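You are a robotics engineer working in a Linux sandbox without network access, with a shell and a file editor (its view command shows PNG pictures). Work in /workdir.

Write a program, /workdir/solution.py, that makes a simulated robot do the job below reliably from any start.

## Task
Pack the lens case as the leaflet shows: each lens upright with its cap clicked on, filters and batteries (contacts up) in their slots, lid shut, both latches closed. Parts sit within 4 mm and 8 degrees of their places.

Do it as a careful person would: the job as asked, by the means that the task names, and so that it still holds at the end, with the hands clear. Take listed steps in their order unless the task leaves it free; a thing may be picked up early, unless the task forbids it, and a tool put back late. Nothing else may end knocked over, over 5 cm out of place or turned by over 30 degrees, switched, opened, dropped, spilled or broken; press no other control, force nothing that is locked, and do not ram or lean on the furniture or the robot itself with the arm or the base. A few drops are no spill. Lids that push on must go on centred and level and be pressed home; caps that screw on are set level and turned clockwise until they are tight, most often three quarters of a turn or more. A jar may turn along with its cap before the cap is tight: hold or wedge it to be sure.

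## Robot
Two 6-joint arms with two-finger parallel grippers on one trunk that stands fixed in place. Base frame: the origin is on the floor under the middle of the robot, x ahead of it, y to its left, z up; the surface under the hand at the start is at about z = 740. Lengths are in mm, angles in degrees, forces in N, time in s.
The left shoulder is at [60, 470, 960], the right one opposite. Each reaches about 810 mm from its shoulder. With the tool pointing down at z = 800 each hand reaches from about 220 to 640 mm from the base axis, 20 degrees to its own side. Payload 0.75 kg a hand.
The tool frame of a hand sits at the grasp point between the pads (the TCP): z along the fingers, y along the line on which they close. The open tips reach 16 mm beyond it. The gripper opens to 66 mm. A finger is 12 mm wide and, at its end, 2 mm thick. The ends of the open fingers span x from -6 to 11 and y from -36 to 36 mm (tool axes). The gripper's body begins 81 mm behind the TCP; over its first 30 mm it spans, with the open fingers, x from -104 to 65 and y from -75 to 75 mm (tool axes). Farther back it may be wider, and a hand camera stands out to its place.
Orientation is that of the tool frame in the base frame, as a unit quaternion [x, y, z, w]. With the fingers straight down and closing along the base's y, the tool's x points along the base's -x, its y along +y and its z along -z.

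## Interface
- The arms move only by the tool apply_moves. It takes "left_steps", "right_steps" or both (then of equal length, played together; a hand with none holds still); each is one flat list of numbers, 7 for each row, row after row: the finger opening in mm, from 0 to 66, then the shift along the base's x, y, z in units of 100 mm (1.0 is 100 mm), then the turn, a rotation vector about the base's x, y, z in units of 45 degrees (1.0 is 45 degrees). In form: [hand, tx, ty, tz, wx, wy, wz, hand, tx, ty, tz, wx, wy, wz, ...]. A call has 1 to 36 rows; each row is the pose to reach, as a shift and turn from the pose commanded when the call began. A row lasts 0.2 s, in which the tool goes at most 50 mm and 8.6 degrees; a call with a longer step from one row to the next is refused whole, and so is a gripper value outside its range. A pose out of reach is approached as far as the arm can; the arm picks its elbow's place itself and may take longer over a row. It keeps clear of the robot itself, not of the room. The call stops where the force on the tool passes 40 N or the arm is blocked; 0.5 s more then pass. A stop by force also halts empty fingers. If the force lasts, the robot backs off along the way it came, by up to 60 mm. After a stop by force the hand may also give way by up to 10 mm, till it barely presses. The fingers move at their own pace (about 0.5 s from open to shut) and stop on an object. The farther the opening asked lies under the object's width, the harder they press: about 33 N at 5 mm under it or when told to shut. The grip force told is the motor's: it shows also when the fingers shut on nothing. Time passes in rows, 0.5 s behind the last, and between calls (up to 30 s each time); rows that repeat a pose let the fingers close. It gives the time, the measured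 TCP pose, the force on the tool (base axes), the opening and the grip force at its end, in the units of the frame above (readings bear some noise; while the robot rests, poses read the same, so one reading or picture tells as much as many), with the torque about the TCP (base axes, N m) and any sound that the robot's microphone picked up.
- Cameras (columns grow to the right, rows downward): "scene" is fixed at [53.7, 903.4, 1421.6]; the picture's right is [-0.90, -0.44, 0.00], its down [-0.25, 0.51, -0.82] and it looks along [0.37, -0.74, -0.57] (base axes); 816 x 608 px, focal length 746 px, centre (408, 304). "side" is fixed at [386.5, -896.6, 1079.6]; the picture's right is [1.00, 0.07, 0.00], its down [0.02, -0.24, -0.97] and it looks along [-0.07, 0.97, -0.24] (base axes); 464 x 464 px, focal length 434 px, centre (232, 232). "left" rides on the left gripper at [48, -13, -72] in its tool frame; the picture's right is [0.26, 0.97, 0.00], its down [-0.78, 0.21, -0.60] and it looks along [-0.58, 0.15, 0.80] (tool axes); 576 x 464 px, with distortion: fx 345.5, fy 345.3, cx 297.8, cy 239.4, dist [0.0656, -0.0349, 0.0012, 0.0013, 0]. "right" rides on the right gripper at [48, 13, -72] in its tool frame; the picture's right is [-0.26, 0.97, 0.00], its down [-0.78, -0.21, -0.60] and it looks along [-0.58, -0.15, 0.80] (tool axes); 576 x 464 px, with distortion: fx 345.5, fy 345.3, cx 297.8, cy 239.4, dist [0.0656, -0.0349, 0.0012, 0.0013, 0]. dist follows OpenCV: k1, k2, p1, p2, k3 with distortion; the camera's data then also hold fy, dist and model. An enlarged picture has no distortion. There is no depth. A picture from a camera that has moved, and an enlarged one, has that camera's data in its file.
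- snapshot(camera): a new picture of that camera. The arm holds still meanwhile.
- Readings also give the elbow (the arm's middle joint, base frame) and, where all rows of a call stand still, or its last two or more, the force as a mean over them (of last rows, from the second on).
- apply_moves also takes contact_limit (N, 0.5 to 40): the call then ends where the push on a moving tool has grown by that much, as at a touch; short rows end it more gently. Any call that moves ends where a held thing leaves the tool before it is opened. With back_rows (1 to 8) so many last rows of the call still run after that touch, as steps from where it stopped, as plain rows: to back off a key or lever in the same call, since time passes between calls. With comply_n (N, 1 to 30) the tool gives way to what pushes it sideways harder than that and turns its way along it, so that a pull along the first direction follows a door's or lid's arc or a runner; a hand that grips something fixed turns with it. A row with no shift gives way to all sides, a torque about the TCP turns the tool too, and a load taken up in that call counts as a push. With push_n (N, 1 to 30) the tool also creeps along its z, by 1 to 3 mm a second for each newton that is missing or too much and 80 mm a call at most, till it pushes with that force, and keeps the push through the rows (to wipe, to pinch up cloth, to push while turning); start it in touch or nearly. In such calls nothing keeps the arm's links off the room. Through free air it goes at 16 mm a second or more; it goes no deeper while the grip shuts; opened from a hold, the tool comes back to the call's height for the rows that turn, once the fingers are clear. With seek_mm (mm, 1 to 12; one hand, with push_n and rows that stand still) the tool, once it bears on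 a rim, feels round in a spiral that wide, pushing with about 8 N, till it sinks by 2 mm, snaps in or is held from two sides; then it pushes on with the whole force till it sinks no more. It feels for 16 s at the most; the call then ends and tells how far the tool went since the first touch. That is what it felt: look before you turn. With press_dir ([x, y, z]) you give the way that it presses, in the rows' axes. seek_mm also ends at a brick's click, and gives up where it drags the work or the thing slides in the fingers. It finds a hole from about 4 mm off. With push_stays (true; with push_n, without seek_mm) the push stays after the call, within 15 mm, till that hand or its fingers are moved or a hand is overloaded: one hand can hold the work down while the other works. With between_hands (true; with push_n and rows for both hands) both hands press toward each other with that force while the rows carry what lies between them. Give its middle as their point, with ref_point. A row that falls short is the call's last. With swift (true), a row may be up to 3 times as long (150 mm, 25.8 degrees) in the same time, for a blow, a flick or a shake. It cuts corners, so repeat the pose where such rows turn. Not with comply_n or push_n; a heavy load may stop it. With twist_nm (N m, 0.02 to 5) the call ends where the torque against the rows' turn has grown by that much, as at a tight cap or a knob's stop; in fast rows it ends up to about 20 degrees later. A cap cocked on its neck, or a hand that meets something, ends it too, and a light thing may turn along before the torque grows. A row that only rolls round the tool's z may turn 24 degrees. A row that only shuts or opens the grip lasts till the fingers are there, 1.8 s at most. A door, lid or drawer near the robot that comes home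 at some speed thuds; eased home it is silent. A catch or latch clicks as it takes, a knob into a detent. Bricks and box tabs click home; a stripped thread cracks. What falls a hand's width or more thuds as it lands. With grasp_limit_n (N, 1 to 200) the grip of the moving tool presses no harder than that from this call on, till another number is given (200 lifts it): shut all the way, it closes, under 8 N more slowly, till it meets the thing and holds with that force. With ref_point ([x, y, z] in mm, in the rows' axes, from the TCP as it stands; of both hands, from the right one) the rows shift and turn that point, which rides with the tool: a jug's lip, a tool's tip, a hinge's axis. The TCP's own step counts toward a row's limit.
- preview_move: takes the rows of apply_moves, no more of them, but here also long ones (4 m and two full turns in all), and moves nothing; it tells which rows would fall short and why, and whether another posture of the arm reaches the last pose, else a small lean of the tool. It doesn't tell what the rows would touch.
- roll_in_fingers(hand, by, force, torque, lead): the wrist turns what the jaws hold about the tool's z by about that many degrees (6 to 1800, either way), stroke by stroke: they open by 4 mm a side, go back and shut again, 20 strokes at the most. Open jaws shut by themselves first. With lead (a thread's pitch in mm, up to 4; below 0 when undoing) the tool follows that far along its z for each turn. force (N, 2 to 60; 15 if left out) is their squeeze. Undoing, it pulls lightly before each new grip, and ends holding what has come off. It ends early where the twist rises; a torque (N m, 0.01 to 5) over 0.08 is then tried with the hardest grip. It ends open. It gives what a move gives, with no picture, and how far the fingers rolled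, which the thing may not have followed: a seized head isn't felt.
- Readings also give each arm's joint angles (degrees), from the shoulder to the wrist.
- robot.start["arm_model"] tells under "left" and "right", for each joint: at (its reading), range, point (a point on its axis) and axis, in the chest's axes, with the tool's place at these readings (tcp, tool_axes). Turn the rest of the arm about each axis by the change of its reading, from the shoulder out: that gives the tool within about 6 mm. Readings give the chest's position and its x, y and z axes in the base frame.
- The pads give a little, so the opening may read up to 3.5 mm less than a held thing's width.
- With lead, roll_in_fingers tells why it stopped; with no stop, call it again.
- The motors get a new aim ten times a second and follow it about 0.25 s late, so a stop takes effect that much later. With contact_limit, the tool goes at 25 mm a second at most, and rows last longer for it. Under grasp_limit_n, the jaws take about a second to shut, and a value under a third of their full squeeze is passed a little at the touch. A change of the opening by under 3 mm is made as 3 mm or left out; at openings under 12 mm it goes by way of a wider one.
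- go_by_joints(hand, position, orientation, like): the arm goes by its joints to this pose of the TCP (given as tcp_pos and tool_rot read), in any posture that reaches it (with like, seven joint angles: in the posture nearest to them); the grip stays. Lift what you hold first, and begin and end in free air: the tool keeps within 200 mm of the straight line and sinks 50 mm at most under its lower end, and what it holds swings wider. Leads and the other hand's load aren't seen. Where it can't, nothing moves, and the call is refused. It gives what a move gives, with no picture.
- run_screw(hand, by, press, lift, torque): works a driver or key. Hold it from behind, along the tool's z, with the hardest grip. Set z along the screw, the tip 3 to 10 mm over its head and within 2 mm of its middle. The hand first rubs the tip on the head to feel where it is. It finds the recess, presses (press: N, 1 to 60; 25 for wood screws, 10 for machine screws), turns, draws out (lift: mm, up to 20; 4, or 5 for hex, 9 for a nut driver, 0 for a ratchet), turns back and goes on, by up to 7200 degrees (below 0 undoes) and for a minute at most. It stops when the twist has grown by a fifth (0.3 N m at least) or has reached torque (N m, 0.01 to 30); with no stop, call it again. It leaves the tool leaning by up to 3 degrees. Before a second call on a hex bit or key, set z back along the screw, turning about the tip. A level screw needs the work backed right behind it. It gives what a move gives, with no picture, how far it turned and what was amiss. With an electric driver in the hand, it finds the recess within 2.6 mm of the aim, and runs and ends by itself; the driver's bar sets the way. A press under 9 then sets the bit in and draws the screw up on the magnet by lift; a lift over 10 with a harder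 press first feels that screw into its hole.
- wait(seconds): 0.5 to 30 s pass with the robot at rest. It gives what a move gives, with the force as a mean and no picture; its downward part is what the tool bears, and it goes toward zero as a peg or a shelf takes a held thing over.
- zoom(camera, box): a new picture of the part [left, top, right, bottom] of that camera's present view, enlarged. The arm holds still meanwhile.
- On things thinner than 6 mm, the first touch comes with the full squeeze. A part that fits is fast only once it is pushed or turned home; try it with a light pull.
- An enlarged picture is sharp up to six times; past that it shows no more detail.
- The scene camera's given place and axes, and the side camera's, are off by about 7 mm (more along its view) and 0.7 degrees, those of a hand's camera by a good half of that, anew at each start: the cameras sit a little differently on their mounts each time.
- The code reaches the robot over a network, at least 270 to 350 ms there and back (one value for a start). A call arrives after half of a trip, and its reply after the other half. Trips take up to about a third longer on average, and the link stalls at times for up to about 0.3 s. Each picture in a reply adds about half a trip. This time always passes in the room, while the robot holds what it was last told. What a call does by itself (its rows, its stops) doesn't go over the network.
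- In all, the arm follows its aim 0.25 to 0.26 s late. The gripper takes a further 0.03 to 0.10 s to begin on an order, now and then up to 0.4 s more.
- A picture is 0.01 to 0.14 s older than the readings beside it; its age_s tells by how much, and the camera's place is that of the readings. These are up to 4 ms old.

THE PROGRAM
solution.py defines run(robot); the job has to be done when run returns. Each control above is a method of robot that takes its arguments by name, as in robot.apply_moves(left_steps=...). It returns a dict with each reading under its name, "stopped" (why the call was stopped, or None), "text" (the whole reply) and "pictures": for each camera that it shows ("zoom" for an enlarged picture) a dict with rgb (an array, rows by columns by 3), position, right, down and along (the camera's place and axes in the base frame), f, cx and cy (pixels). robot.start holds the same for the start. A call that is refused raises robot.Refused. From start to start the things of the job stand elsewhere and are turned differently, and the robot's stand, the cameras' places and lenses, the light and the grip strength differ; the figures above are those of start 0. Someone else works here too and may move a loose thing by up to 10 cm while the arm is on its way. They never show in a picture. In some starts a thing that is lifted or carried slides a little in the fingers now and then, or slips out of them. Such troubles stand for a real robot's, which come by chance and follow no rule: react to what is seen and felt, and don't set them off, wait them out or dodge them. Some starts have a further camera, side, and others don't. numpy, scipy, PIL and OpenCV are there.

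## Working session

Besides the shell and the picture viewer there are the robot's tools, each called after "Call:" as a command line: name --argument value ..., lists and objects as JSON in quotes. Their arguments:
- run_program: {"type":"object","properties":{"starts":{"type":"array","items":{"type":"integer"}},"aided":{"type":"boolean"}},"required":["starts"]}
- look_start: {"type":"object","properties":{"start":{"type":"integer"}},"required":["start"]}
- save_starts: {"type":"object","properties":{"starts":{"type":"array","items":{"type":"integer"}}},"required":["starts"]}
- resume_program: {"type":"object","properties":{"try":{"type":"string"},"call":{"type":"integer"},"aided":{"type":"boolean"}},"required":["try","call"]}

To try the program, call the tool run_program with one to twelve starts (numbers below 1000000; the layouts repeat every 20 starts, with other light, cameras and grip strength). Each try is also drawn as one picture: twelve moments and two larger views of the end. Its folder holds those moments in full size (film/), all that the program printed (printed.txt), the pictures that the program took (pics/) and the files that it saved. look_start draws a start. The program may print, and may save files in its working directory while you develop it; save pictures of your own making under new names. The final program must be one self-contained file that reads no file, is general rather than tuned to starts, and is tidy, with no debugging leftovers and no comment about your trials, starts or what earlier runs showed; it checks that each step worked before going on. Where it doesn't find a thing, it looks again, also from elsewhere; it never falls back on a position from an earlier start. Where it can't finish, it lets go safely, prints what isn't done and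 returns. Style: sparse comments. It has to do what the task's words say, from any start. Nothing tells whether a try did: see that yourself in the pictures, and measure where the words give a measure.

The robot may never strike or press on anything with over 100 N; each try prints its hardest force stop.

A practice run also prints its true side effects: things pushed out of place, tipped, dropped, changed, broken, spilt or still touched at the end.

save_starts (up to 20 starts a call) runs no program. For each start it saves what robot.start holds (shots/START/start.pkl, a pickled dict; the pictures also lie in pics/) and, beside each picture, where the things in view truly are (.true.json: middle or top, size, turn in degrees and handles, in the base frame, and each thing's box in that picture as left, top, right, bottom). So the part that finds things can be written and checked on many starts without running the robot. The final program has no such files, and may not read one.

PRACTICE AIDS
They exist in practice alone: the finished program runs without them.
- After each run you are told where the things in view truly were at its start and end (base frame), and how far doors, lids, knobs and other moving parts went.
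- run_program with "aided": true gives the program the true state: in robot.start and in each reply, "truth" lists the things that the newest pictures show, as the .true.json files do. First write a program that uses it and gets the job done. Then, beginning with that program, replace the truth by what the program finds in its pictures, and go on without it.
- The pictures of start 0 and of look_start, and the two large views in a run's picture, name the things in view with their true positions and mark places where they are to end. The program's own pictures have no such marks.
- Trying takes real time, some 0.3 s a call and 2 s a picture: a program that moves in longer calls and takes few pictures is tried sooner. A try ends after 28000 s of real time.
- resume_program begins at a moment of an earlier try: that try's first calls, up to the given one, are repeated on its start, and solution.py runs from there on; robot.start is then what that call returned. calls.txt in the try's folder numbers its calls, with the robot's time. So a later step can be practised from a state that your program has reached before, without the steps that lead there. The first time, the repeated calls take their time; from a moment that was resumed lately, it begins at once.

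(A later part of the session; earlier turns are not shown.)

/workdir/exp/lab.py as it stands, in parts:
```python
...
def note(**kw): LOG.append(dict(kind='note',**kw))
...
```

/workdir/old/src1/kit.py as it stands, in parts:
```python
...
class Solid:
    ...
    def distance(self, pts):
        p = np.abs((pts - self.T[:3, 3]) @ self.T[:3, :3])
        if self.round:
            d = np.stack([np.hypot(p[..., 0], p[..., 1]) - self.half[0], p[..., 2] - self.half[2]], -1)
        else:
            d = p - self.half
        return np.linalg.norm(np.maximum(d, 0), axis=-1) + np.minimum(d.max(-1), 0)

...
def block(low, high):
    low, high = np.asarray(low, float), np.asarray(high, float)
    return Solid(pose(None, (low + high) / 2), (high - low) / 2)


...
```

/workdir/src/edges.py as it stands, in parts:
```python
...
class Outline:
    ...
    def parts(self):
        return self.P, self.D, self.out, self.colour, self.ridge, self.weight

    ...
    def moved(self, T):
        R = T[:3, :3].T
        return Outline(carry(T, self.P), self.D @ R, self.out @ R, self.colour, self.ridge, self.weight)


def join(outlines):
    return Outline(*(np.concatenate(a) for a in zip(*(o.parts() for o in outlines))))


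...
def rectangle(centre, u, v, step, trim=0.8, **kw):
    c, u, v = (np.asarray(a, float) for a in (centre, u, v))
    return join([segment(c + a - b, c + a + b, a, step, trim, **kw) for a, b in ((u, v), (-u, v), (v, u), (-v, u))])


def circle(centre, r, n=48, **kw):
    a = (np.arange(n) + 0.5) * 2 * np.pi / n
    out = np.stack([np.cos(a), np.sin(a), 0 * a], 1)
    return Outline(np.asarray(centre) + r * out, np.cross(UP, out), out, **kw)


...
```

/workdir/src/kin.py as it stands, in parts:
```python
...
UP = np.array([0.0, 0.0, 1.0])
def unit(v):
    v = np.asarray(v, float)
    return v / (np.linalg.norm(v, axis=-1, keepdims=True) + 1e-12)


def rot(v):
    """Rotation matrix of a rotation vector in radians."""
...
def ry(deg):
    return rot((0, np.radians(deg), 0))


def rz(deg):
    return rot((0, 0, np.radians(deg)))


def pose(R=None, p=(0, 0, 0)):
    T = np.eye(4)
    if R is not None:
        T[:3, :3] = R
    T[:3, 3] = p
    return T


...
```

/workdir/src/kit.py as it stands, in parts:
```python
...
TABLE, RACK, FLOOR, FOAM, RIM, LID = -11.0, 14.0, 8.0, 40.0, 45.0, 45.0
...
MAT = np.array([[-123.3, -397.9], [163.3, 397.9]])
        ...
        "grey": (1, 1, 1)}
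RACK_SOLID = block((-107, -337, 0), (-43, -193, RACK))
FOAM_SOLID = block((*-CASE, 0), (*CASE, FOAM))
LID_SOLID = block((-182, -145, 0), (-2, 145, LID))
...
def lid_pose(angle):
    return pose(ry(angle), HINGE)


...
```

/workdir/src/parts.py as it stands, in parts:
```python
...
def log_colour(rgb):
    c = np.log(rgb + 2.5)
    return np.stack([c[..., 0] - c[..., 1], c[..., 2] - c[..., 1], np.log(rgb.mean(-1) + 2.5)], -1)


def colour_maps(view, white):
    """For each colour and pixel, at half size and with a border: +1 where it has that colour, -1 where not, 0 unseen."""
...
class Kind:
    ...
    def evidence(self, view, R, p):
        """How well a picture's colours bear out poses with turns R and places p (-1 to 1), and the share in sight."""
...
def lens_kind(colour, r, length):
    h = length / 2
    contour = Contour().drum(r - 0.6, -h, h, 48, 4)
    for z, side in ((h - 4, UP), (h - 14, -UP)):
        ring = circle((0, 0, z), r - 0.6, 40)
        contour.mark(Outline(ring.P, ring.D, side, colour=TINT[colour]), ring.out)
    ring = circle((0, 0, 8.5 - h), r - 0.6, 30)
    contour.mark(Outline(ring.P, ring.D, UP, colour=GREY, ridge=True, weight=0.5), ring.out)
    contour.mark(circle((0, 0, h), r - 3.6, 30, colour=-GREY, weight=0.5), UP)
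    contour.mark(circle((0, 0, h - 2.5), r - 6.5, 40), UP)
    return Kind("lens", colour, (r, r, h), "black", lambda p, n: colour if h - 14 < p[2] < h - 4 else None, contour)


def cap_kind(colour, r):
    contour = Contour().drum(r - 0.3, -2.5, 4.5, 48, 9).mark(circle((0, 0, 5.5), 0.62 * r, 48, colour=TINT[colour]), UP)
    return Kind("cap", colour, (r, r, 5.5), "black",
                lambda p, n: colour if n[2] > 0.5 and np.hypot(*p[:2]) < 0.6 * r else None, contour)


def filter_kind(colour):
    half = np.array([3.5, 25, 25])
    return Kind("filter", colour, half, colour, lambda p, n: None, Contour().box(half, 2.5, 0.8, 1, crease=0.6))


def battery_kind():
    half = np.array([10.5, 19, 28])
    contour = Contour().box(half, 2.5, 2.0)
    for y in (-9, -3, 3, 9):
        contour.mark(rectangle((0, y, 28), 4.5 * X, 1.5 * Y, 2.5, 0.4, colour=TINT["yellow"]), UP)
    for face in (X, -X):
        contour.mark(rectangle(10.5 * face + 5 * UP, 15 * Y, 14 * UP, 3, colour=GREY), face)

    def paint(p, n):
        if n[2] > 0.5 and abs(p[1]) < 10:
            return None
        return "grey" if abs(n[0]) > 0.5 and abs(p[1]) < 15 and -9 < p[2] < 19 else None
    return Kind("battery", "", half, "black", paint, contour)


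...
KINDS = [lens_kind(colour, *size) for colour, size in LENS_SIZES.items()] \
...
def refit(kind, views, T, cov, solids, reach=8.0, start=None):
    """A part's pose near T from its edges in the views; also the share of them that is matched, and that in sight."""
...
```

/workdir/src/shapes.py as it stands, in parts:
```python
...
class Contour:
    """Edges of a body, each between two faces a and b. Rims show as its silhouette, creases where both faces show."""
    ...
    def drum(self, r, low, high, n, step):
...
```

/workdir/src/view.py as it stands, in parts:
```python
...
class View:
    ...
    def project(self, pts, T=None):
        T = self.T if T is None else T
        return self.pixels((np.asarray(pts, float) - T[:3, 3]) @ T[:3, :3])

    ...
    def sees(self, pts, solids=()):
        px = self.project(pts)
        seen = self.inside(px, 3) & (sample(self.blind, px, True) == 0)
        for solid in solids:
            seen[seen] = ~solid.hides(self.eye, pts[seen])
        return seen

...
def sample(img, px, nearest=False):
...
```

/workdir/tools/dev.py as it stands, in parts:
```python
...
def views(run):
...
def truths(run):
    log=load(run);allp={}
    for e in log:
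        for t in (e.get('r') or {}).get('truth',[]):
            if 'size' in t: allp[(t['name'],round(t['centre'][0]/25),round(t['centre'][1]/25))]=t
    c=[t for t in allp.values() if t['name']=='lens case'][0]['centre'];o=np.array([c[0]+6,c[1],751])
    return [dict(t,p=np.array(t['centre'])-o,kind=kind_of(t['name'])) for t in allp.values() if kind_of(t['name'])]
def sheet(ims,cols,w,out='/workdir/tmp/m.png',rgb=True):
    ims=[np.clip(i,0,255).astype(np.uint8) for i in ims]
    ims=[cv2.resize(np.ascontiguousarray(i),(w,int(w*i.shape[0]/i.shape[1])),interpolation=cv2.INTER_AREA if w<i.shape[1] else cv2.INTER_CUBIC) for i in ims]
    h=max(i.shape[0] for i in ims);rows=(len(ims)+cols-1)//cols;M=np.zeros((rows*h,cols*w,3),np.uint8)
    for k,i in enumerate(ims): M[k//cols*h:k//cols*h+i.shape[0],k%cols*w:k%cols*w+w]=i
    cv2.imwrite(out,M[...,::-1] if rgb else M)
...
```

```bash
cd /workdir; cat exp/e14.py exp/e15.py tools/dev.py tools/b.sh tools/build.py tmp/t4.py
```

```text
from lab import *
def lidnow(robot): return [(t['name'][:5],t.get('now',(t['centre'],t.get('yaw')))) for t in robot.truth if 'case' in t['name'] and 'lid' not in t['name']]
def TIPAT(p,phi,t,s=0):
    R=tool_rot(phi,t,s);return pose(R,np.array(p,float)-R@TIP)
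def fork(a,inset=13,r0=150,side=1,lift=0):
    lean=np.interp(a,[40,100],[25,5]);drop=np.interp(a,[0,30,100],[-2.5,3,10])-lift;r=np.interp(a,[70,100],[150,r0])
    z=np.array([0,np.cos(np.radians(lean)),-np.sin(np.radians(lean))])
    y=side*unit(UP-z*z[2]);R=np.column_stack([np.cross(y,z),y,z])
    return lid_pose(a)@pose(R,np.array([-r,-145+inset,-drop])-R@np.array([3.9,-side*33,16]))
def latch_at(k,a,r,out=0): return LATCH_PIVOTS[k]+ry(-a)@np.array([-out,0,r])
def latch(robot,L,R,k,parts):
    s_=1 if k==0 else -1
    sol=solids(R,parts,lid=0);R.fingers(0)
    o=[(stance(R,TIPAT((x,y*s_,99),phi*s_,t,s),0,sol),-y,x,phi,t,s) for x in (20,50) for y in (40,10,-20,-50) for phi in (45,70) for t in (25,35) for s in (0,180)]
    o=sorted((x for x in o if x[0]),key=lambda x:x[0]+x[1]/20);print(o[0]);_,y,x,phi,t,s=o[0]
    H=TIPAT((x,-y*s_,92),phi*s_,t,s)
    travel(R,shifted(H,(0,0,6)),sol,height=25);R.move(H,speed=5);press(R,H,(0,0,-25));print('hold',rel(R,H),f1(R.force))
    sol=[s for s in solids(L,parts,lid=0) if np.abs(s.T[:3,3]-(-115,85*s_,26.5)).max()>1]
    def GP(a,t,r=35): 
        Rm=tool_rot(0,t,180);return pose(Rm,latch_at(k,a,r)-Rm@np.array([3.9,0,11]))
    L.fingers(50)
    travel(L,shifted(GP(75,20),(0,0,18)),sol,height=25);L.adapt(1);look(L,case_open=False,lid=0);robot.snapshot(camera='scene')
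    L.settle(shifted(GP(75,20),(0,0,12)),1.5,2)
    L.move(GP(75,20),speed=8,fine=True);L.fingers(0,grasp_limit_n=20);print('pinch',L.width,rel(L,GP(75,20)),lidnow(robot))
    for a,t in ((60,10),(45,0),(30,0)):
        L.move(GP(a,t),speed=6);print(a,rel(L,GP(a,t)),f1(L.force),L.width,lidnow(robot))
    L.fingers(45);L.move(shifted(GP(45,10),(-10,0,28)),shifted(GP(45,20),(-35,0,20)));L.fingers(0);print(lidnow(robot))
    def PP(a,out): 
        Rm=tool_rot(0,20,180);return pose(Rm,latch_at(k,a,44,2)-(out,0,14)-Rm@np.array([-1,0,16]))
    L.move(PP(50,14),speed=10,fine=True);look(L,case_open=False,lid=0)
    for a in (40,25,10,0):
        L.move(PP(a,0),speed=6);print(a,rel(L,PP(a,0)),f1(L.force),lidnow(robot))
    for F in (4,8,12,16,20,25,30):
        press(L,PP(0,0),(F,0,0),rows=1,hold=3);print('F',F,rel(L,PP(0,0)),f1(L.force),lidnow(robot))
        if 'heard' in L.reply['text'] or L.reply['stopped']: break
    L.move(PP(0,0),PP(0,25),speed=8);print(lidnow(robot));L.picture()
    R.move(shifted(H,(0,0,30)))
def run(robot):
    robot=Spy(robot)
    try:
        c=[t for t in robot.truth if t['name']=='lens case'][0]['centre'];ORIGIN[:2]=c[0]+6,c[1]
        parts=truth_parts(robot,ORIGIN)
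        L=Hand(robot,'left');R=Hand(robot,'right')
        setup(L);park(L,parts)
        setup(R)
        sol=solids(R,parts)
        r0=next(r for r in (150,130,110,90) if posture(R,fork(100,13,r)) is not None);print(r0)
        travel(R,fork(100,-25,r0),sol)
        R.move(fork(100,13,r0),speed=12)
        R.move(*[fork(a,13,r0) for a in np.linspace(100,8,20)[1:]],speed=14)
        R.move(fork(0),fork(0,-15),speed=3);R.move(fork(0,-50),shifted(fork(0,-50),(0,0,50)))
        latch(robot,L,R,0,parts)
        park(R,parts,0);park(L,parts,0)
        latch(robot,R,L,1,parts)
    finally: dump()
from lab import *
def vantage(h,p,dist,sol,px=(298,150),tilts=(15,25,35,45),heads=None):
    ray=unit([(px[0]-298)/345,(px[1]-239)/345,1]);inT=carry(h.calib.mount,ray*dist)
    o=[]
    for a in heads or range(0,360,20):
        for t in tilts:
            R=tool_rot(a,t);T=pose(R,np.array(p,float)-R@inT);q=posture(h,T)
            if q is None: continue
            c=stance(h,T,66,sol)
            if c is None or nearest(np.vstack([body_points(h,T,q),carry(T,finger_points(66))]),sol)<22: continue
            down=-(R@h.calib.mount[:3,:3]@ray)[2]
            o.append((c+6*(1-down)+np.abs(q-h.q).max()/120,len(o),T))
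    return min(o)[2] if o else None
def run(robot):
    robot=Spy(robot)
    try:
        c=[t for t in robot.truth if t['name']=='lens case'];
        L=Hand(robot,'left');R=Hand(robot,'right')
        R.jump(R.chain.ik(P(330,-420,1050,0,10,180)))
        for h,s in ((L,1),(R,-1)):
            for x,t in ((390,36),(400,48),(330,30)):
                h.jump(h.chain.ik(P(x,40+s*30,990,-20*s,t)))
                v=h.picture();K=find_kit(v,751)
                if K is not None: break
            h.calib.restart(inv(K));look(h)
            sol=solids(h,{})+[block((-200,-600,0),(300,700,70))]
            for p,d,heads in [((-20,0,40),220,[-90*s,-70*s,-50*s])]+[((x,y*s,20),290,None) for x,y in (((-40,250),(120,330),(-20,480),(-130,330)) if s>0 else ((-40,250),(130,250),(40,370)))]:
                T=vantage(h,p,d,sol,heads=heads)
                if T is None: print('no vantage',p);continue
                travel(h,T,sol,fine=False);look(h);note(what='survey')
            robot.snapshot(camera='scene')
            if s>0:
                c=[t for t in robot.truth if t['name']=='lens case'][0]['centre'];ORIGIN[:2]=c[0]+6,c[1]
            allp={}
            for e in LOG:
                for t in (e.get('r') or {}).get('truth',[]):
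                    if 'size' in t and 'case' not in t['name']: allp[(t['name'],round(t['centre'][0]/25),round(t['centre'][1]/25))]=t
            for t in allp.values():
                p=np.array(t['centre'])-ORIGIN
                if p[1]*s<0 or ('filter' in t['name'] and 'amber' not in t['name']): continue
                T=vantage(h,p,170 if s>0 else 160,solids(h,{})+[block((-200,-600,0),(300,700,50 if s>0 else 32))],px=(298,130),tilts=(5,15,25))
                if T is None: print('no close',t['name']);continue
                try: travel(h,T,solids(h,{})+[block((-200,-600,0),(300,700,55 if s>0 else 40))],fine=False);look(h);note(what='close',name=t['name'])
                except OutOfReach: print('no route',t['name'])
            park(h,{})
        note(what='origin',origin=ORIGIN.copy())
        print([round(e['score']) for e in LOG if e.get('what')=='view'])
    finally: dump()
import sys,pickle,glob,json,os,time
sys.path[:0]=['/workdir/src','/workdir/tools']
import numpy as np,cv2
np.set_printoptions(precision=2,suppress=True,linewidth=170)
from parts import *
def load(run): return pickle.load(open(glob.glob(f'/workdir/runs/{run}/log.pkl')[0] if not run.endswith('pkl') else run,'rb'))
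def views(run):
    log=load(run);out=[];pic=None
    for e in log:
        if e['kind']=='snapshot': pic=list(e['r']['pictures'].values())[0]
        elif e.get('what')=='view':
            v=View(pic);v.T=e['T'];v.note=e;v.tag='';v.name='';v.width=e['width'];v.mount=e['mount'];out.append(v)
            v.blind=v.cover([carry(v.T@inv(v.mount),c) for c in finger_hulls(v.width)],4)
        elif e.get('what') in('survey','close'): out[-1].tag=e['what'];out[-1].name=e.get('name','')
    return out
COL={'wide':'green','normal':'blue','portrait':'yellow','long':'red','amber':'amber','daylight':'blue','dense':'grey','camera':''}
def kind_of(name):
    n=name.split()
    if n[0] not in COL: return None
    return next(k for k in KINDS if k.family==n[-1] and k.colour==COL[n[0]])
def truths(run):
    log=load(run);allp={}
    for e in log:
        for t in (e.get('r') or {}).get('truth',[]):
            if 'size' in t: allp[(t['name'],round(t['centre'][0]/25),round(t['centre'][1]/25))]=t
    c=[t for t in allp.values() if t['name']=='lens case'][0]['centre'];o=np.array([c[0]+6,c[1],751])
    return [dict(t,p=np.array(t['centre'])-o,kind=kind_of(t['name'])) for t in allp.values() if kind_of(t['name'])]
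def sheet(ims,cols,w,out='/workdir/tmp/m.png',rgb=True):
    ims=[np.clip(i,0,255).astype(np.uint8) for i in ims]
    ims=[cv2.resize(np.ascontiguousarray(i),(w,int(w*i.shape[0]/i.shape[1])),interpolation=cv2.INTER_AREA if w<i.shape[1] else cv2.INTER_CUBIC) for i in ims]
    h=max(i.shape[0] for i in ims);rows=(len(ims)+cols-1)//cols;M=np.zeros((rows*h,cols*w,3),np.uint8)
    for k,i in enumerate(ims): M[k//cols*h:k//cols*h+i.shape[0],k%cols*w:k%cols*w+w]=i
    cv2.imwrite(out,M[...,::-1] if rgb else M)
def overlay(v,items,c=None,half=100,z=3,text='',gamma=0.6):
    """items: (kind,T); crop round pixel c"""
    im=(255*(np.clip(v.img,0,255)/255)**gamma).astype(np.uint8)
    if c is None: o=np.zeros(2);im=cv2.resize(im,None,fx=z,fy=z,interpolation=cv2.INTER_CUBIC)
    else:
        c=np.round(c);o=c-half;im=cv2.resize(cv2.getRectSubPix(im,(2*half+1,)*2,tuple(map(float,c))),None,fx=z,fy=z,interpolation=cv2.INTER_CUBIC)
    for k,T in items:
        P=carry(T,k.contour.seen_from(carry(inv(T),v.eye)).P);ok=v.sees(P)
        for p,g in zip((v.project(P)-o+0.5)*z-0.5,ok): cv2.circle(im,tuple(np.round(p*4).astype(int).tolist()),4,(0,255,255) if g else (255,0,255),-1,cv2.LINE_AA,2)
    cv2.putText(im,text,(2,16),0,0.6,(255,255,0),1)
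    return im
#!/bin/bash
# b.sh expfile... : build the base modules + given files
cd /workdir; python3 tools/build.py src/kin.py src/view.py src/edges.py src/kit.py src/gripper.py src/calib.py src/hand.py src/plan.py "$@"
"""build.py file1 file2 ... -> solution.py (concatenation, local imports dropped)"""
import sys,re,os
local={f[:-3] for d in ('src','exp') for f in os.listdir(d) if f.endswith('.py')}
imports=[];body=[]
for f in sys.argv[1:]:
    out=[]
    for l in open(f).read().split('\n'):
        m=re.match(r'(from (\S+) import|import (\S+))',l)
        if m:
            if (m.group(2) or m.group(3)) not in local and l not in imports: imports.append(l)
            continue
        out.append(l)
    body.append('\n'.join(out).strip('\n'))
head=open('src/head.txt').read() if os.path.exists('src/head.txt') else ''
imports.sort(key=lambda l:(l.startswith('from'),l))
open('solution.py','w').write(head+'\n'.join(imports)+'\n\n'+'\n\n\n'.join(body)+'\n')
compile(open('solution.py').read(),'solution.py','exec')
exec(open('/workdir/tools/dev.py').read())
import collections
# residual of each contour piece at truth-anchored poses
res=collections.defaultdict(list);ims=[];err=collections.defaultdict(list)
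for s in (7,11,6,16,17,8):
    run=f'022_start{s}';V=[v for v in views(run) if v.note['score']>60];TT=truths(run)
    for t in TT:
        if t['tilt']: continue
        k=t['kind'];T=pose(rz(t['yaw']),t['p']);T[2,3]=k.half[2]+(2 if k.family=='filter' else 0)
        sol=[Solid(pose(None,u['p']),u['kind'].half if not u['tilt'] else [30]*3,True) if u['kind'].round else Solid(pose(rz(u['yaw']),u['p']),u['kind'].half) for u in TT if u is not t]+[FOAM_SOLID,RACK_SOLID,LID_SOLID.moved(lid_pose(100))]
        vs=[v for v in V if v.sees(t['p'][None],sol)[0]]
        B,q,sight=refit(k,vs,T,np.diag([2,2,.05,.05,.05,3])**2,sol,5)
        err[k.family].append([*difference(B,T)[[0,1,5]],q,sight])
        for v in vs:
            for j,pc in enumerate(k.contour.pieces):
                c=Contour();c.add(pc[0],pc[1],pc[2],pc[3][0],pc[4][0],pc[5][0])
                o=c.seen_from(carry(inv(B),v.eye));o=o[v.sees(carry(B,o.P),sol)]
                m=Matches(v,o,4,B)
                if not len(m.P): continue
                P=carry(B,m.P);r,w,g=m.residuals(P,v.T)
                o=o[np.array([np.any(np.all(np.isclose(m.P,p),1)) for p in o.P])]
                gl=g@B[:3,:3];rad=unit(m.P*(1,1,0))
                key=(k.family,j if k.family!='lens' else (j if j<2 else j-len(k.contour.pieces) if j>=len(k.contour.pieces)-5 else 2))
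                if not k.round and j<12: key=(k.family,0)
                res[key]+=list(np.c_[r,w,np.sum(gl*rad,1),gl[:,2],np.sum(gl*o.out,1),np.full(len(r),k.half[0]),np.sum(gl*o.out,1)*(np.abs(o.out[:,2])>.9)*o.out[:,2]])
        if s==7 or (s==16 and k.family in('lens','battery')):
            v=max(vs,key=lambda v:(v.name==t['name'])+(s==16)*-2*(v.name==t['name'])-np.linalg.norm(v.project(t['p'])-(298,150))/500);ims.append(overlay(v,[(k,B)],v.project(t['p']),80,3,f"{t['name']} {q:.2f}"))
for f,e in err.items(): e=np.array(e);print(f,len(e),'mean',e.mean(0),'sd',e.std(0),'minq',e[:,3].min())
for key,a in sorted(res.items()):
    a=np.array(a);ok=np.abs(a[:,0])<4
    def rob(J):
        x=np.zeros(J.shape[1])
        for sc in (5,4,3,2,2,2): w=a[ok,1]*tukey(a[ok,0]-J@x,sc);x=np.linalg.solve((J.T*w)@J+np.eye(len(x)),(J.T*w)@a[ok,0])
        return x,np.sqrt(np.sum(w*(a[ok,0]-J@x)**2)/w.sum())
    if key[0] in('lens','cap'): print(key,len(a),'found %.2f'%ok.mean(),'dr,dz,dr/r',*rob(np.c_[a[ok,2],a[ok,3],a[ok,2]*(a[ok,5]-26)]))
    else: print(key,len(a),'found %.2f'%ok.mean(),'dout,dz',*rob(np.c_[a[ok,4],a[ok,3]]))
sheet(ims[:15],5,320)
```

View /workdir/start0/pics/000_scene.png

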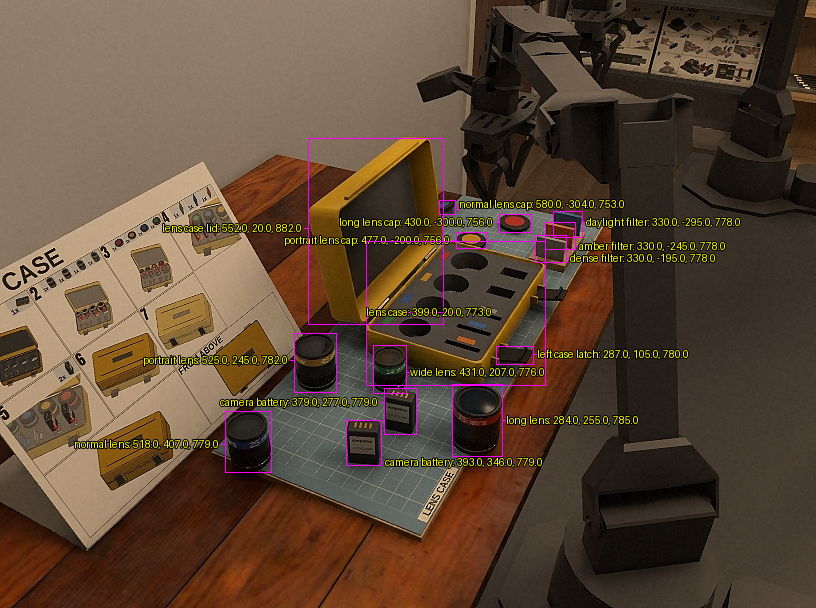

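```bash
cd /workdir; python3 - <<'E'
import re
s=open('src/parts.py').read()
s=s.replace('''    contour = Contour().drum(r - 0.6, -h, h, 48, 4)
    for z, side in ((h - 4, UP), (h - 14, -UP)):
        ring = circle((0, 0, z), r - 0.6, 40)''','''    contour = Contour().drum(r - 0.3, 1.9 - h, h - 0.5, 48, 4)
    for z, side in ((h - 4.5, UP), (h - 16, -UP)):
        ring = circle((0, 0, z), r, 40)''')
s=s.replace('circle((0, 0, 8.5 - h), r - 0.6, 30)','circle((0, 0, 8.9 - h), r - 0.3, 30)')
s=s.replace('circle((0, 0, h), r - 3.6, 30','circle((0, 0, h - 1.2), r - 3.0, 30')
s=s.replace('circle((0, 0, h - 2.5), r - 6.5, 40)','circle((0, 0, h - 3.8), r - 7.1, 40)')
s=s.replace('Contour().drum(r - 0.3, -2.5, 4.5, 48, 9)','Contour().drum(r, -2.2, 4.1, 48, 9)')
s=s.replace('Contour().box(half, 2.5, 2.0)','Contour().box(half, 2.5, 3.0)')
s=s.replace('Contour().box(half, 2.5, 0.8, 1, crease=0.6)','Contour().box(half, 2.5, 1.2, 1, crease=0.6)')
s=s.replace('rectangle((0, y, 28), 4.5 * X, 1.5 * Y','rectangle((0, y, 28), 4.3 * X, 1.3 * Y')
s=s.replace('10.5 * face + 5 * UP','10.5 * face + 5.4 * UP')
open('src/parts.py','w').write(s)
E
time python3 tmp/t4.py
```

```text
lens 17 mean [-0.05  0.04 -0.37  0.77  3.58] sd [0.09 0.13 1.52 0.06 1.07] minq 0.642469281998731
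filter 18 mean [0.09 0.25 0.1  0.79 2.97] sd [0.1  0.09 0.33 0.05 0.54] minq 0.6876423268298067
battery 10 mean [ 0.06 -0.01  0.04  0.91  5.63] sd [0.05 0.08 0.41 0.02 1.55] minq 0.8589702780226881
cap 22 mean [-0.08  0.31  1.75  0.84  4.68] sd [0.08 0.05 1.7  0.19 1.33] minq 0.415080802668819
('battery', 0) 4771 found 1.00 dout,dz [-0.11 -0.03] 0.3319322105764795
('battery', 12) 539 found 1.00 dout,dz [-0.01  0.1 ] 0.2738417229218725
('battery', 13) 535 found 1.00 dout,dz [-0.02  0.1 ] 0.25894304588329736
('battery', 14) 513 found 1.00 dout,dz [-0.02  0.09] 0.24937576387292953
('battery', 15) 508 found 1.00 dout,dz [-0.01  0.08] 0.2845834743689564
('battery', 16) 533 found 1.00 dout,dz [0.14 0.08] 0.29066708387952955
('battery', 17) 506 found 1.00 dout,dz [0.07 0.09] 0.20783568626857282
('cap', 0) 1859 found 0.99 dr,dz,dr/r [0.04 0.03 0.01] 0.25794054397384714
('cap', 1) 2988 found 1.00 dr,dz,dr/r [ 0.18 -0.09  0.  ] 0.2852709549970402
('cap', 2) 5047 found 0.96 dr,dz,dr/r [ 0.05  0.11 -0.  ] 0.197541257564994
('filter', 0) 5211 found 0.99 dout,dz [-0.09 -0.03] 0.4239322231122326
('lens', -5) 461 found 0.96 dr,dz,dr/r [ 0.21 -0.07 -0.  ] 0.34350173208424317
('lens', -4) 511 found 0.92 dr,dz,dr/r [ 0.06 -0.06  0.08] 0.29684128748856686
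('lens', -3) 367 found 0.95 dr,dz,dr/r [0.06 0.06 0.  ] 0.2618058810241177
('lens', -2) 1710 found 0.93 dr,dz,dr/r [-0.03  0.15 -0.02] 0.3944947942103352
('lens', -1) 2342 found 0.98 dr,dz,dr/r [-0.04  0.04 -0.01] 0.3446887663634401
('lens', 0) 1136 found 1.00 dr,dz,dr/r [ 0.1  -0.02  0.  ] 0.39314049306406723
('lens', 1) 1677 found 1.00 dr,dz,dr/r [ 0.18 -0.06 -0.  ] 0.4561438495680726
('lens', 2) 1533 found 1.00 dr,dz,dr/r [ 0.19 -0.   -0.01] 0.5990924780326075
real	0m14.945s
user	0m10.847s
sys	0m0.608s
```

```bash
cd /workdir
python3 - <<'E'
s=open('src/kit.py').read()
s=s.replace('RACK_SOLID = block','MAT_SOLID = block((*MAT[0], TABLE), (*MAT[1], 0))\nRACK_SOLID = block')
open('src/kit.py','w').write(s)
E
cat > src/search.py <<'E'
import numpy as np
from parts import *

AREA = np.array([[-190.0, -430.0], [270.0, 640.0]])
FLAT = np.diag([3, 3, 0.3, 0.3, 0.3, 6.0]) ** 2
LOOSE = np.diag([3, 3, 1.5, 6, 6, 6.0]) ** 2


def ground(pts, case):
    """Height of the surface under each point."""
    z = np.full(pts.shape[:-1], TABLE)
    for s in (MAT_SOLID, RACK_SOLID, FOAM_SOLID.moved(case)):
        over = np.all(np.abs((pts - s.T[:3, 3]) @ s.T[:3, :2]) < s.half[:2], -1)
        z[over] = s.T[2, 3] + s.half[2]
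    return z


def lowered(kind, R, p, case):
    """The places p, moved up or down till parts with turns R touch the ground."""
    pts = kind.hull @ np.swapaxes(R, -1, -2) + p[..., None, :]
    return p + np.max(ground(pts, case) - pts[..., 2], -1)[..., None] * UP


def rests(kind):
    """The turns in which a part can lie on level ground."""
    ways = {"lens": [(0, 0, 1), (180, 0, 1), (90, 0, 20)], "cap": [(0, 0, 1), (180, 0, 1)],
            "filter": [(0, 0, 10), (90, 0, 5)], "battery": [(0, 0, 10), (180, 0, 10), (90, 0, 20), (90, 90, 20)]}
    return [np.array([rz(18 * k) @ ry(tilt) @ rz(roll) for k in range(n)]) for tilt, roll, n in ways[kind.family]]


def levelled(kind, T):
    """The nearest turn with a face, or a round part's side, straight down."""
    R = T[:3, :3]
    axes = [R[:, 2], unit(UP - R[2, 2] * R[:, 2])] if kind.round else R.T
    up = max((s * a for a in axes for s in (-1, 1)), key=lambda a: a[2])
    return rot(unit(np.cross(up, UP)) * np.arccos(min(1, up[2]))) @ R


def support(kind, views, R, p, solids):
    """How well the colours in all views bear out each pose."""
    total, weight = np.zeros(len(p)), np.full(len(p), 0.15)
    for view in views:
        for seen in np.array_split(np.flatnonzero(view.sees(p + 10 * UP, solids)), len(p) // 2000 + 1):
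            found, share = kind.evidence(view, R[seen], p[seen])
            total[seen] += found
            weight[seen] += share
    return total / weight


def guesses(kind, views, area, case, solids, count):
    """The likeliest poses on a grid over the area."""
    grid = np.stack(np.meshgrid(*[np.arange(a, b, 5.0) for a, b in area.T], [0.0]), -1).reshape(-1, 3)
    grid[:, 2] = ground(grid, case)
    found = []
    for turns in rests(kind):
        p = grid + np.abs(turns[0][2]) @ kind.half * UP
        votes = np.zeros(len(p))
        for view in views:
            px = view.project(p) / 2 + 0.75
            votes += view.sees(p, solids) * sample(view.maps[np.unique(kind.probe_colours)].max(0), px)
        p = p[votes > 0.1]
        for solid in solids:
            p = p[solid.distance(p) > min(kind.half) - 3]
        if len(p):
            scores = np.array([support(kind, views, np.broadcast_to(R, (len(p), 3, 3)), p, solids) for R in turns])
            score, turn = scores.max(0), scores.argmax(0)
            for _ in range(count):
                k = np.argmax(score)
                found.append((score[k], pose(turns[turn[k]], p[k])))
                score[np.linalg.norm(p - p[k], axis=1) < 22] = -1
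    return [T for score, T in sorted(found, key=lambda f: -f[0])[:count] if score > 0.15]


def polish(kind, views, T, case, solids):
    """A pose near T, level or not, that suits the colours better."""
    rng = np.random.default_rng(0)
    for spread in (1.0, 0.8, 0.6, 0.4, 0.25):
        R = Rotation.from_rotvec(rng.normal(size=(120, 3)) * 0.25 * spread).as_matrix() @ T[:3, :3]
        p = lowered(kind, R, T[:3, 3] + rng.normal(size=(120, 3)) * 4 * spread, case)
        best = np.argsort(-support(kind, views, R, p, solids))[:10]
        T = pose(Rotation.from_matrix(R[best]).mean().as_matrix(), p[best].mean(0))
    return T


class Sighting:
    """A pose fitted to a part's edges, and how sure the pictures make it."""

    def __init__(self, kind, views, T, cov, solids, reach=8.0):
        self.T, self.edges, self.sight = refit(kind, views, T, cov, solids, reach)
        self.colours = support(kind, views, self.T[None, :3, :3], self.T[None, :3, 3], solids)[0]
        self.score = (self.edges + 0.5 * self.colours) * min(1, 0.5 + self.sight)


def resting(kind, views, T, case, solids):
    """The best sighting near T of a part that lies on the ground, level if it can."""
    loose = Sighting(kind, views, T, LOOSE, solids)
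    options = [loose]
    for near in (T, loose.T):
        R = levelled(kind, near)
        p = lowered(kind, R, near[:3, 3], case)
        if abs(p[2] - near[2, 3]) < 6:
            options.append(Sighting(kind, views, pose(R, p), FLAT, solids))
    return max(options, key=lambda s: s.score - 0.07 * (s is loose))


def sightings(kind, views, area, case, solids, count=6):
    found = []
    for T in guesses(kind, views, area, case, solids, count):
        near = [view for view in views if view.sees(T[None, :3, 3] + 10 * UP, solids)[0]]
        found.append(resting(kind, near, T, case, solids))
        if found[-1].edges < 0.7:
            found.append(resting(kind, near, polish(kind, near, T, case, solids), case, solids))
    return found
E
cat > tmp/t5.py <<'E'
exec(open('/workdir/tools/dev.py').read())
from search import *
def white_of(v,solids,case=np.eye(4)):
    P=np.stack(np.meshgrid(np.arange(-98,150,19.7),np.arange(-368,370,19.9),[0.]),-1).reshape(-1,3)
    P=P[v.sees(P,solids)]
    x=log_colour(sample(v.img,v.project(P)))
    if len(x)<8: return None,len(x)
    top=x[x[:,2]>np.percentile(x[:,2],45)]
    return np.median(top,0),len(x)
I=np.eye(4)
for s in map(int,sys.argv[1:]):
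    run=f'022_start{s}';V=[v for v in views(run) if v.note['score']>60 and v.tag=='survey'];TT=truths(run)
    sol=[block((-90,-145,0),(90,145,RIM)),RACK_SOLID,LID_SOLID.moved(lid_pose(100))]
    print('start',s,len(V))
    for v in V:
        w,n=white_of(v,sol);print('   ',v.note['side'],w,n)
        v.maps=colour_maps(v,w)
    for k in KINDS[:8]+KINDS[-1:]:
        t0=time.time()
        F=sorted(sightings(k,V,AREA,I,sol),key=lambda f:-f.score)
        def who(f):
            t=min(TT,key=lambda t:np.linalg.norm(t['p']-f.T[:3,3]));d=np.linalg.norm(t['p']-f.T[:3,3])
            return ('*' if t['kind'] is k and d<6 else '')+(f"{t['kind'].colour[:1]}{t['kind'].family[0]} d{d:.1f} t{np.degrees(np.arccos(f.T[2,2])):.0f}/{t['tilt']}" if d<40 else str(f.T[:3,3].round()))
        seen=[];o=[]
        for f in F:
            if all(np.linalg.norm(f.T[:3,3]-g)>15 for g in seen): seen.append(f.T[:3,3]);o.append(f"{who(f)} e{f.edges:.2f} c{f.colours:.2f}")
        print(k.colour,k.family,'%.1fs'%(time.time()-t0),' | '.join(o[:3]))
E
python3 tmp/t5.py 7 11
```

```text
start 7 9
    left [-0.09 -0.1   4.66] 90
    left [-0.08 -0.11  4.82] 106
    left [-0.08 -0.11  4.67] 124
    left [-0.08 -0.11  4.73] 59
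    left [-0.08 -0.11  4.75] 36
    right [-0.01 -0.11  4.83] 45
    right [-0.   -0.12  4.79] 87
    right [-0.   -0.12  4.9 ] 123
    right [-0.01 -0.11  4.85] 110
green lens 0.7s yl d7.4 t149/0 e0.50 c0.44 | rl d10.5 t157/0 e0.32 c0.34 | yl d20.4 t90/0 e0.31 c0.34
blue lens 0.9s yl d8.1 t159/0 e0.73 c0.59 | rl d10.3 t180/0 e0.40 c0.34
yellow lens 0.7s *yl d0.3 t0/0 e0.78 c0.52 | rl d6.5 t165/0 e0.56 c0.59
red lens 0.6s *rl d0.2 t0/0 e0.83 c0.61 | yl d9.1 t168/0 e0.50 c0.39
green cap 0.3s yl d36.5 t162/0 e0.42 c0.53 | yl d34.4 t180/0 e0.36 c0.56 | [108. 130.   5.] e0.28 c0.41
blue cap 0.3s *bc d0.7 t0/0 e0.96 c0.80 | [163. 230.  -5.] e0.39 c0.54 | yl d26.2 t164/0 e0.39 c0.45
yellow cap 0.3s *yc d0.7 t0/0 e0.98 c0.65 | yl d34.0 t151/0 e0.50 c0.59 | yl d17.4 t158/0 e0.44 c0.36
red cap 0.3s *rc d0.8 t0/0 e0.96 c0.89 | yl d25.4 t168/0 e0.74 c0.66 | rl d28.3 t180/0 e0.50 c0.48
 battery 1.6s *b d0.2 t0/0 e0.90 c0.67 | *b d0.3 t0/0 e0.89 c0.56 | [60. -5. 71.] e0.37 c0.56
start 11 9
    left [-0.15 -0.05  4.83] 105
    left [-0.14 -0.06  4.86] 120
    left [-0.14 -0.06  4.89] 122
    left [-0.14 -0.05  4.9 ] 60
    left [-0.14 -0.05  4.93] 36
    right [-0.13 -0.07  4.78] 73
    right [-0.13 -0.08  4.94] 98
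    right [-0.13 -0.08  4.92] 115
    right [-0.13 -0.07  4.85] 104
green lens 1.1s *gl d0.1 t0/0 e0.69 c0.44 | yl d7.6 t180/0 e0.46 c0.35 | [46.  8. 65.] e0.16 c0.31
blue lens 0.9s *bl d0.9 t19/19 e0.80 c0.42 | yl d7.3 t157/0 e0.70 c0.54 | rl d11.3 t180/0 e0.46 c0.36
yellow lens 1.0s *yl d0.2 t0/0 e0.89 c0.58 | [  65. -120.   78.] e0.30 c0.39 | rl d6.9 t180/0 e0.40 c0.20
red lens 0.6s *rl d0.2 t0/0 e0.77 c0.41 | yl d4.2 t6/0 e0.63 c0.40 | yl d16.9 t112/0 e0.32 c0.47
green cap 0.4s *gc d0.7 t0/0 e0.51 c0.88 | yl d21.0 t160/0 e0.38 c0.50 | bl d22.7 t143/19 e0.41 c0.44
blue cap 0.3s *bc d0.8 t0/0 e0.93 c0.84 | yl d26.1 t153/0 e0.54 c0.50 | [123. 399.  -6.] e0.38 c0.46
yellow cap 0.3s *yc d0.5 t0/0 e0.85 c0.75 | yl d13.6 t150/0 e0.58 c0.49 | yl d31.2 t180/0 e0.51 c0.38
red cap 0.3s *rc d0.7 t0/0 e0.95 c0.88 | yl d17.5 t161/0 e0.65 c0.64 | rl d28.2 t180/0 e0.50 c0.50
 battery 1.5s yl d12.2 t90/0 e0.36 c0.52 | [62.  6. 71.] e0.31 c0.42 | [ 62. -77.  59.] e0.27 c0.37
```

```bash
cd /workdir; cat > tmp/t6.py <<'E'
exec(open('/workdir/tools/dev.py').read())
run='022_start7';V=[v for v in views(run) if v.tag=='survey'];TT=truths(run)
for t in TT: print(t['name'],t['p'],t['tilt'],t['yaw'])
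print([round(v.note['score']) for v in V])
sheet([(255*(np.clip(v.img,0,255)/255)**0.7) for v in V],3,480)
E
python3 tmp/t6.py
```

```text
wide lens [-98. 448.  11.] 89 3.0
normal lens [-24. 457.  13.] 89 2.0
portrait lens [145. 258.  31.] 0 -76.0
long lens [ 61. 314.  34.] 0 12.0
amber filter [ -75. -265.   27.] 0 -90.0
daylight filter [ -75. -315.   27.] 0 -90.0
dense filter [ -75. -215.   27.] 0 -90.0
camera battery [-106.  291.   28.] 0 159.0
camera battery [-44. 320.  28.] 0 -18.0
wide lens cap [ 169. -298.    4.] 38 136.0
normal lens cap [  14. -198.    5.] 0 -147.0
portrait lens cap [ 107. -201.    5.] 0 -166.0
long lens cap [  36. -341.    5.] 0 144.0
[376, 288, 218, 100, 89, 394, 260, 284, 256]
```

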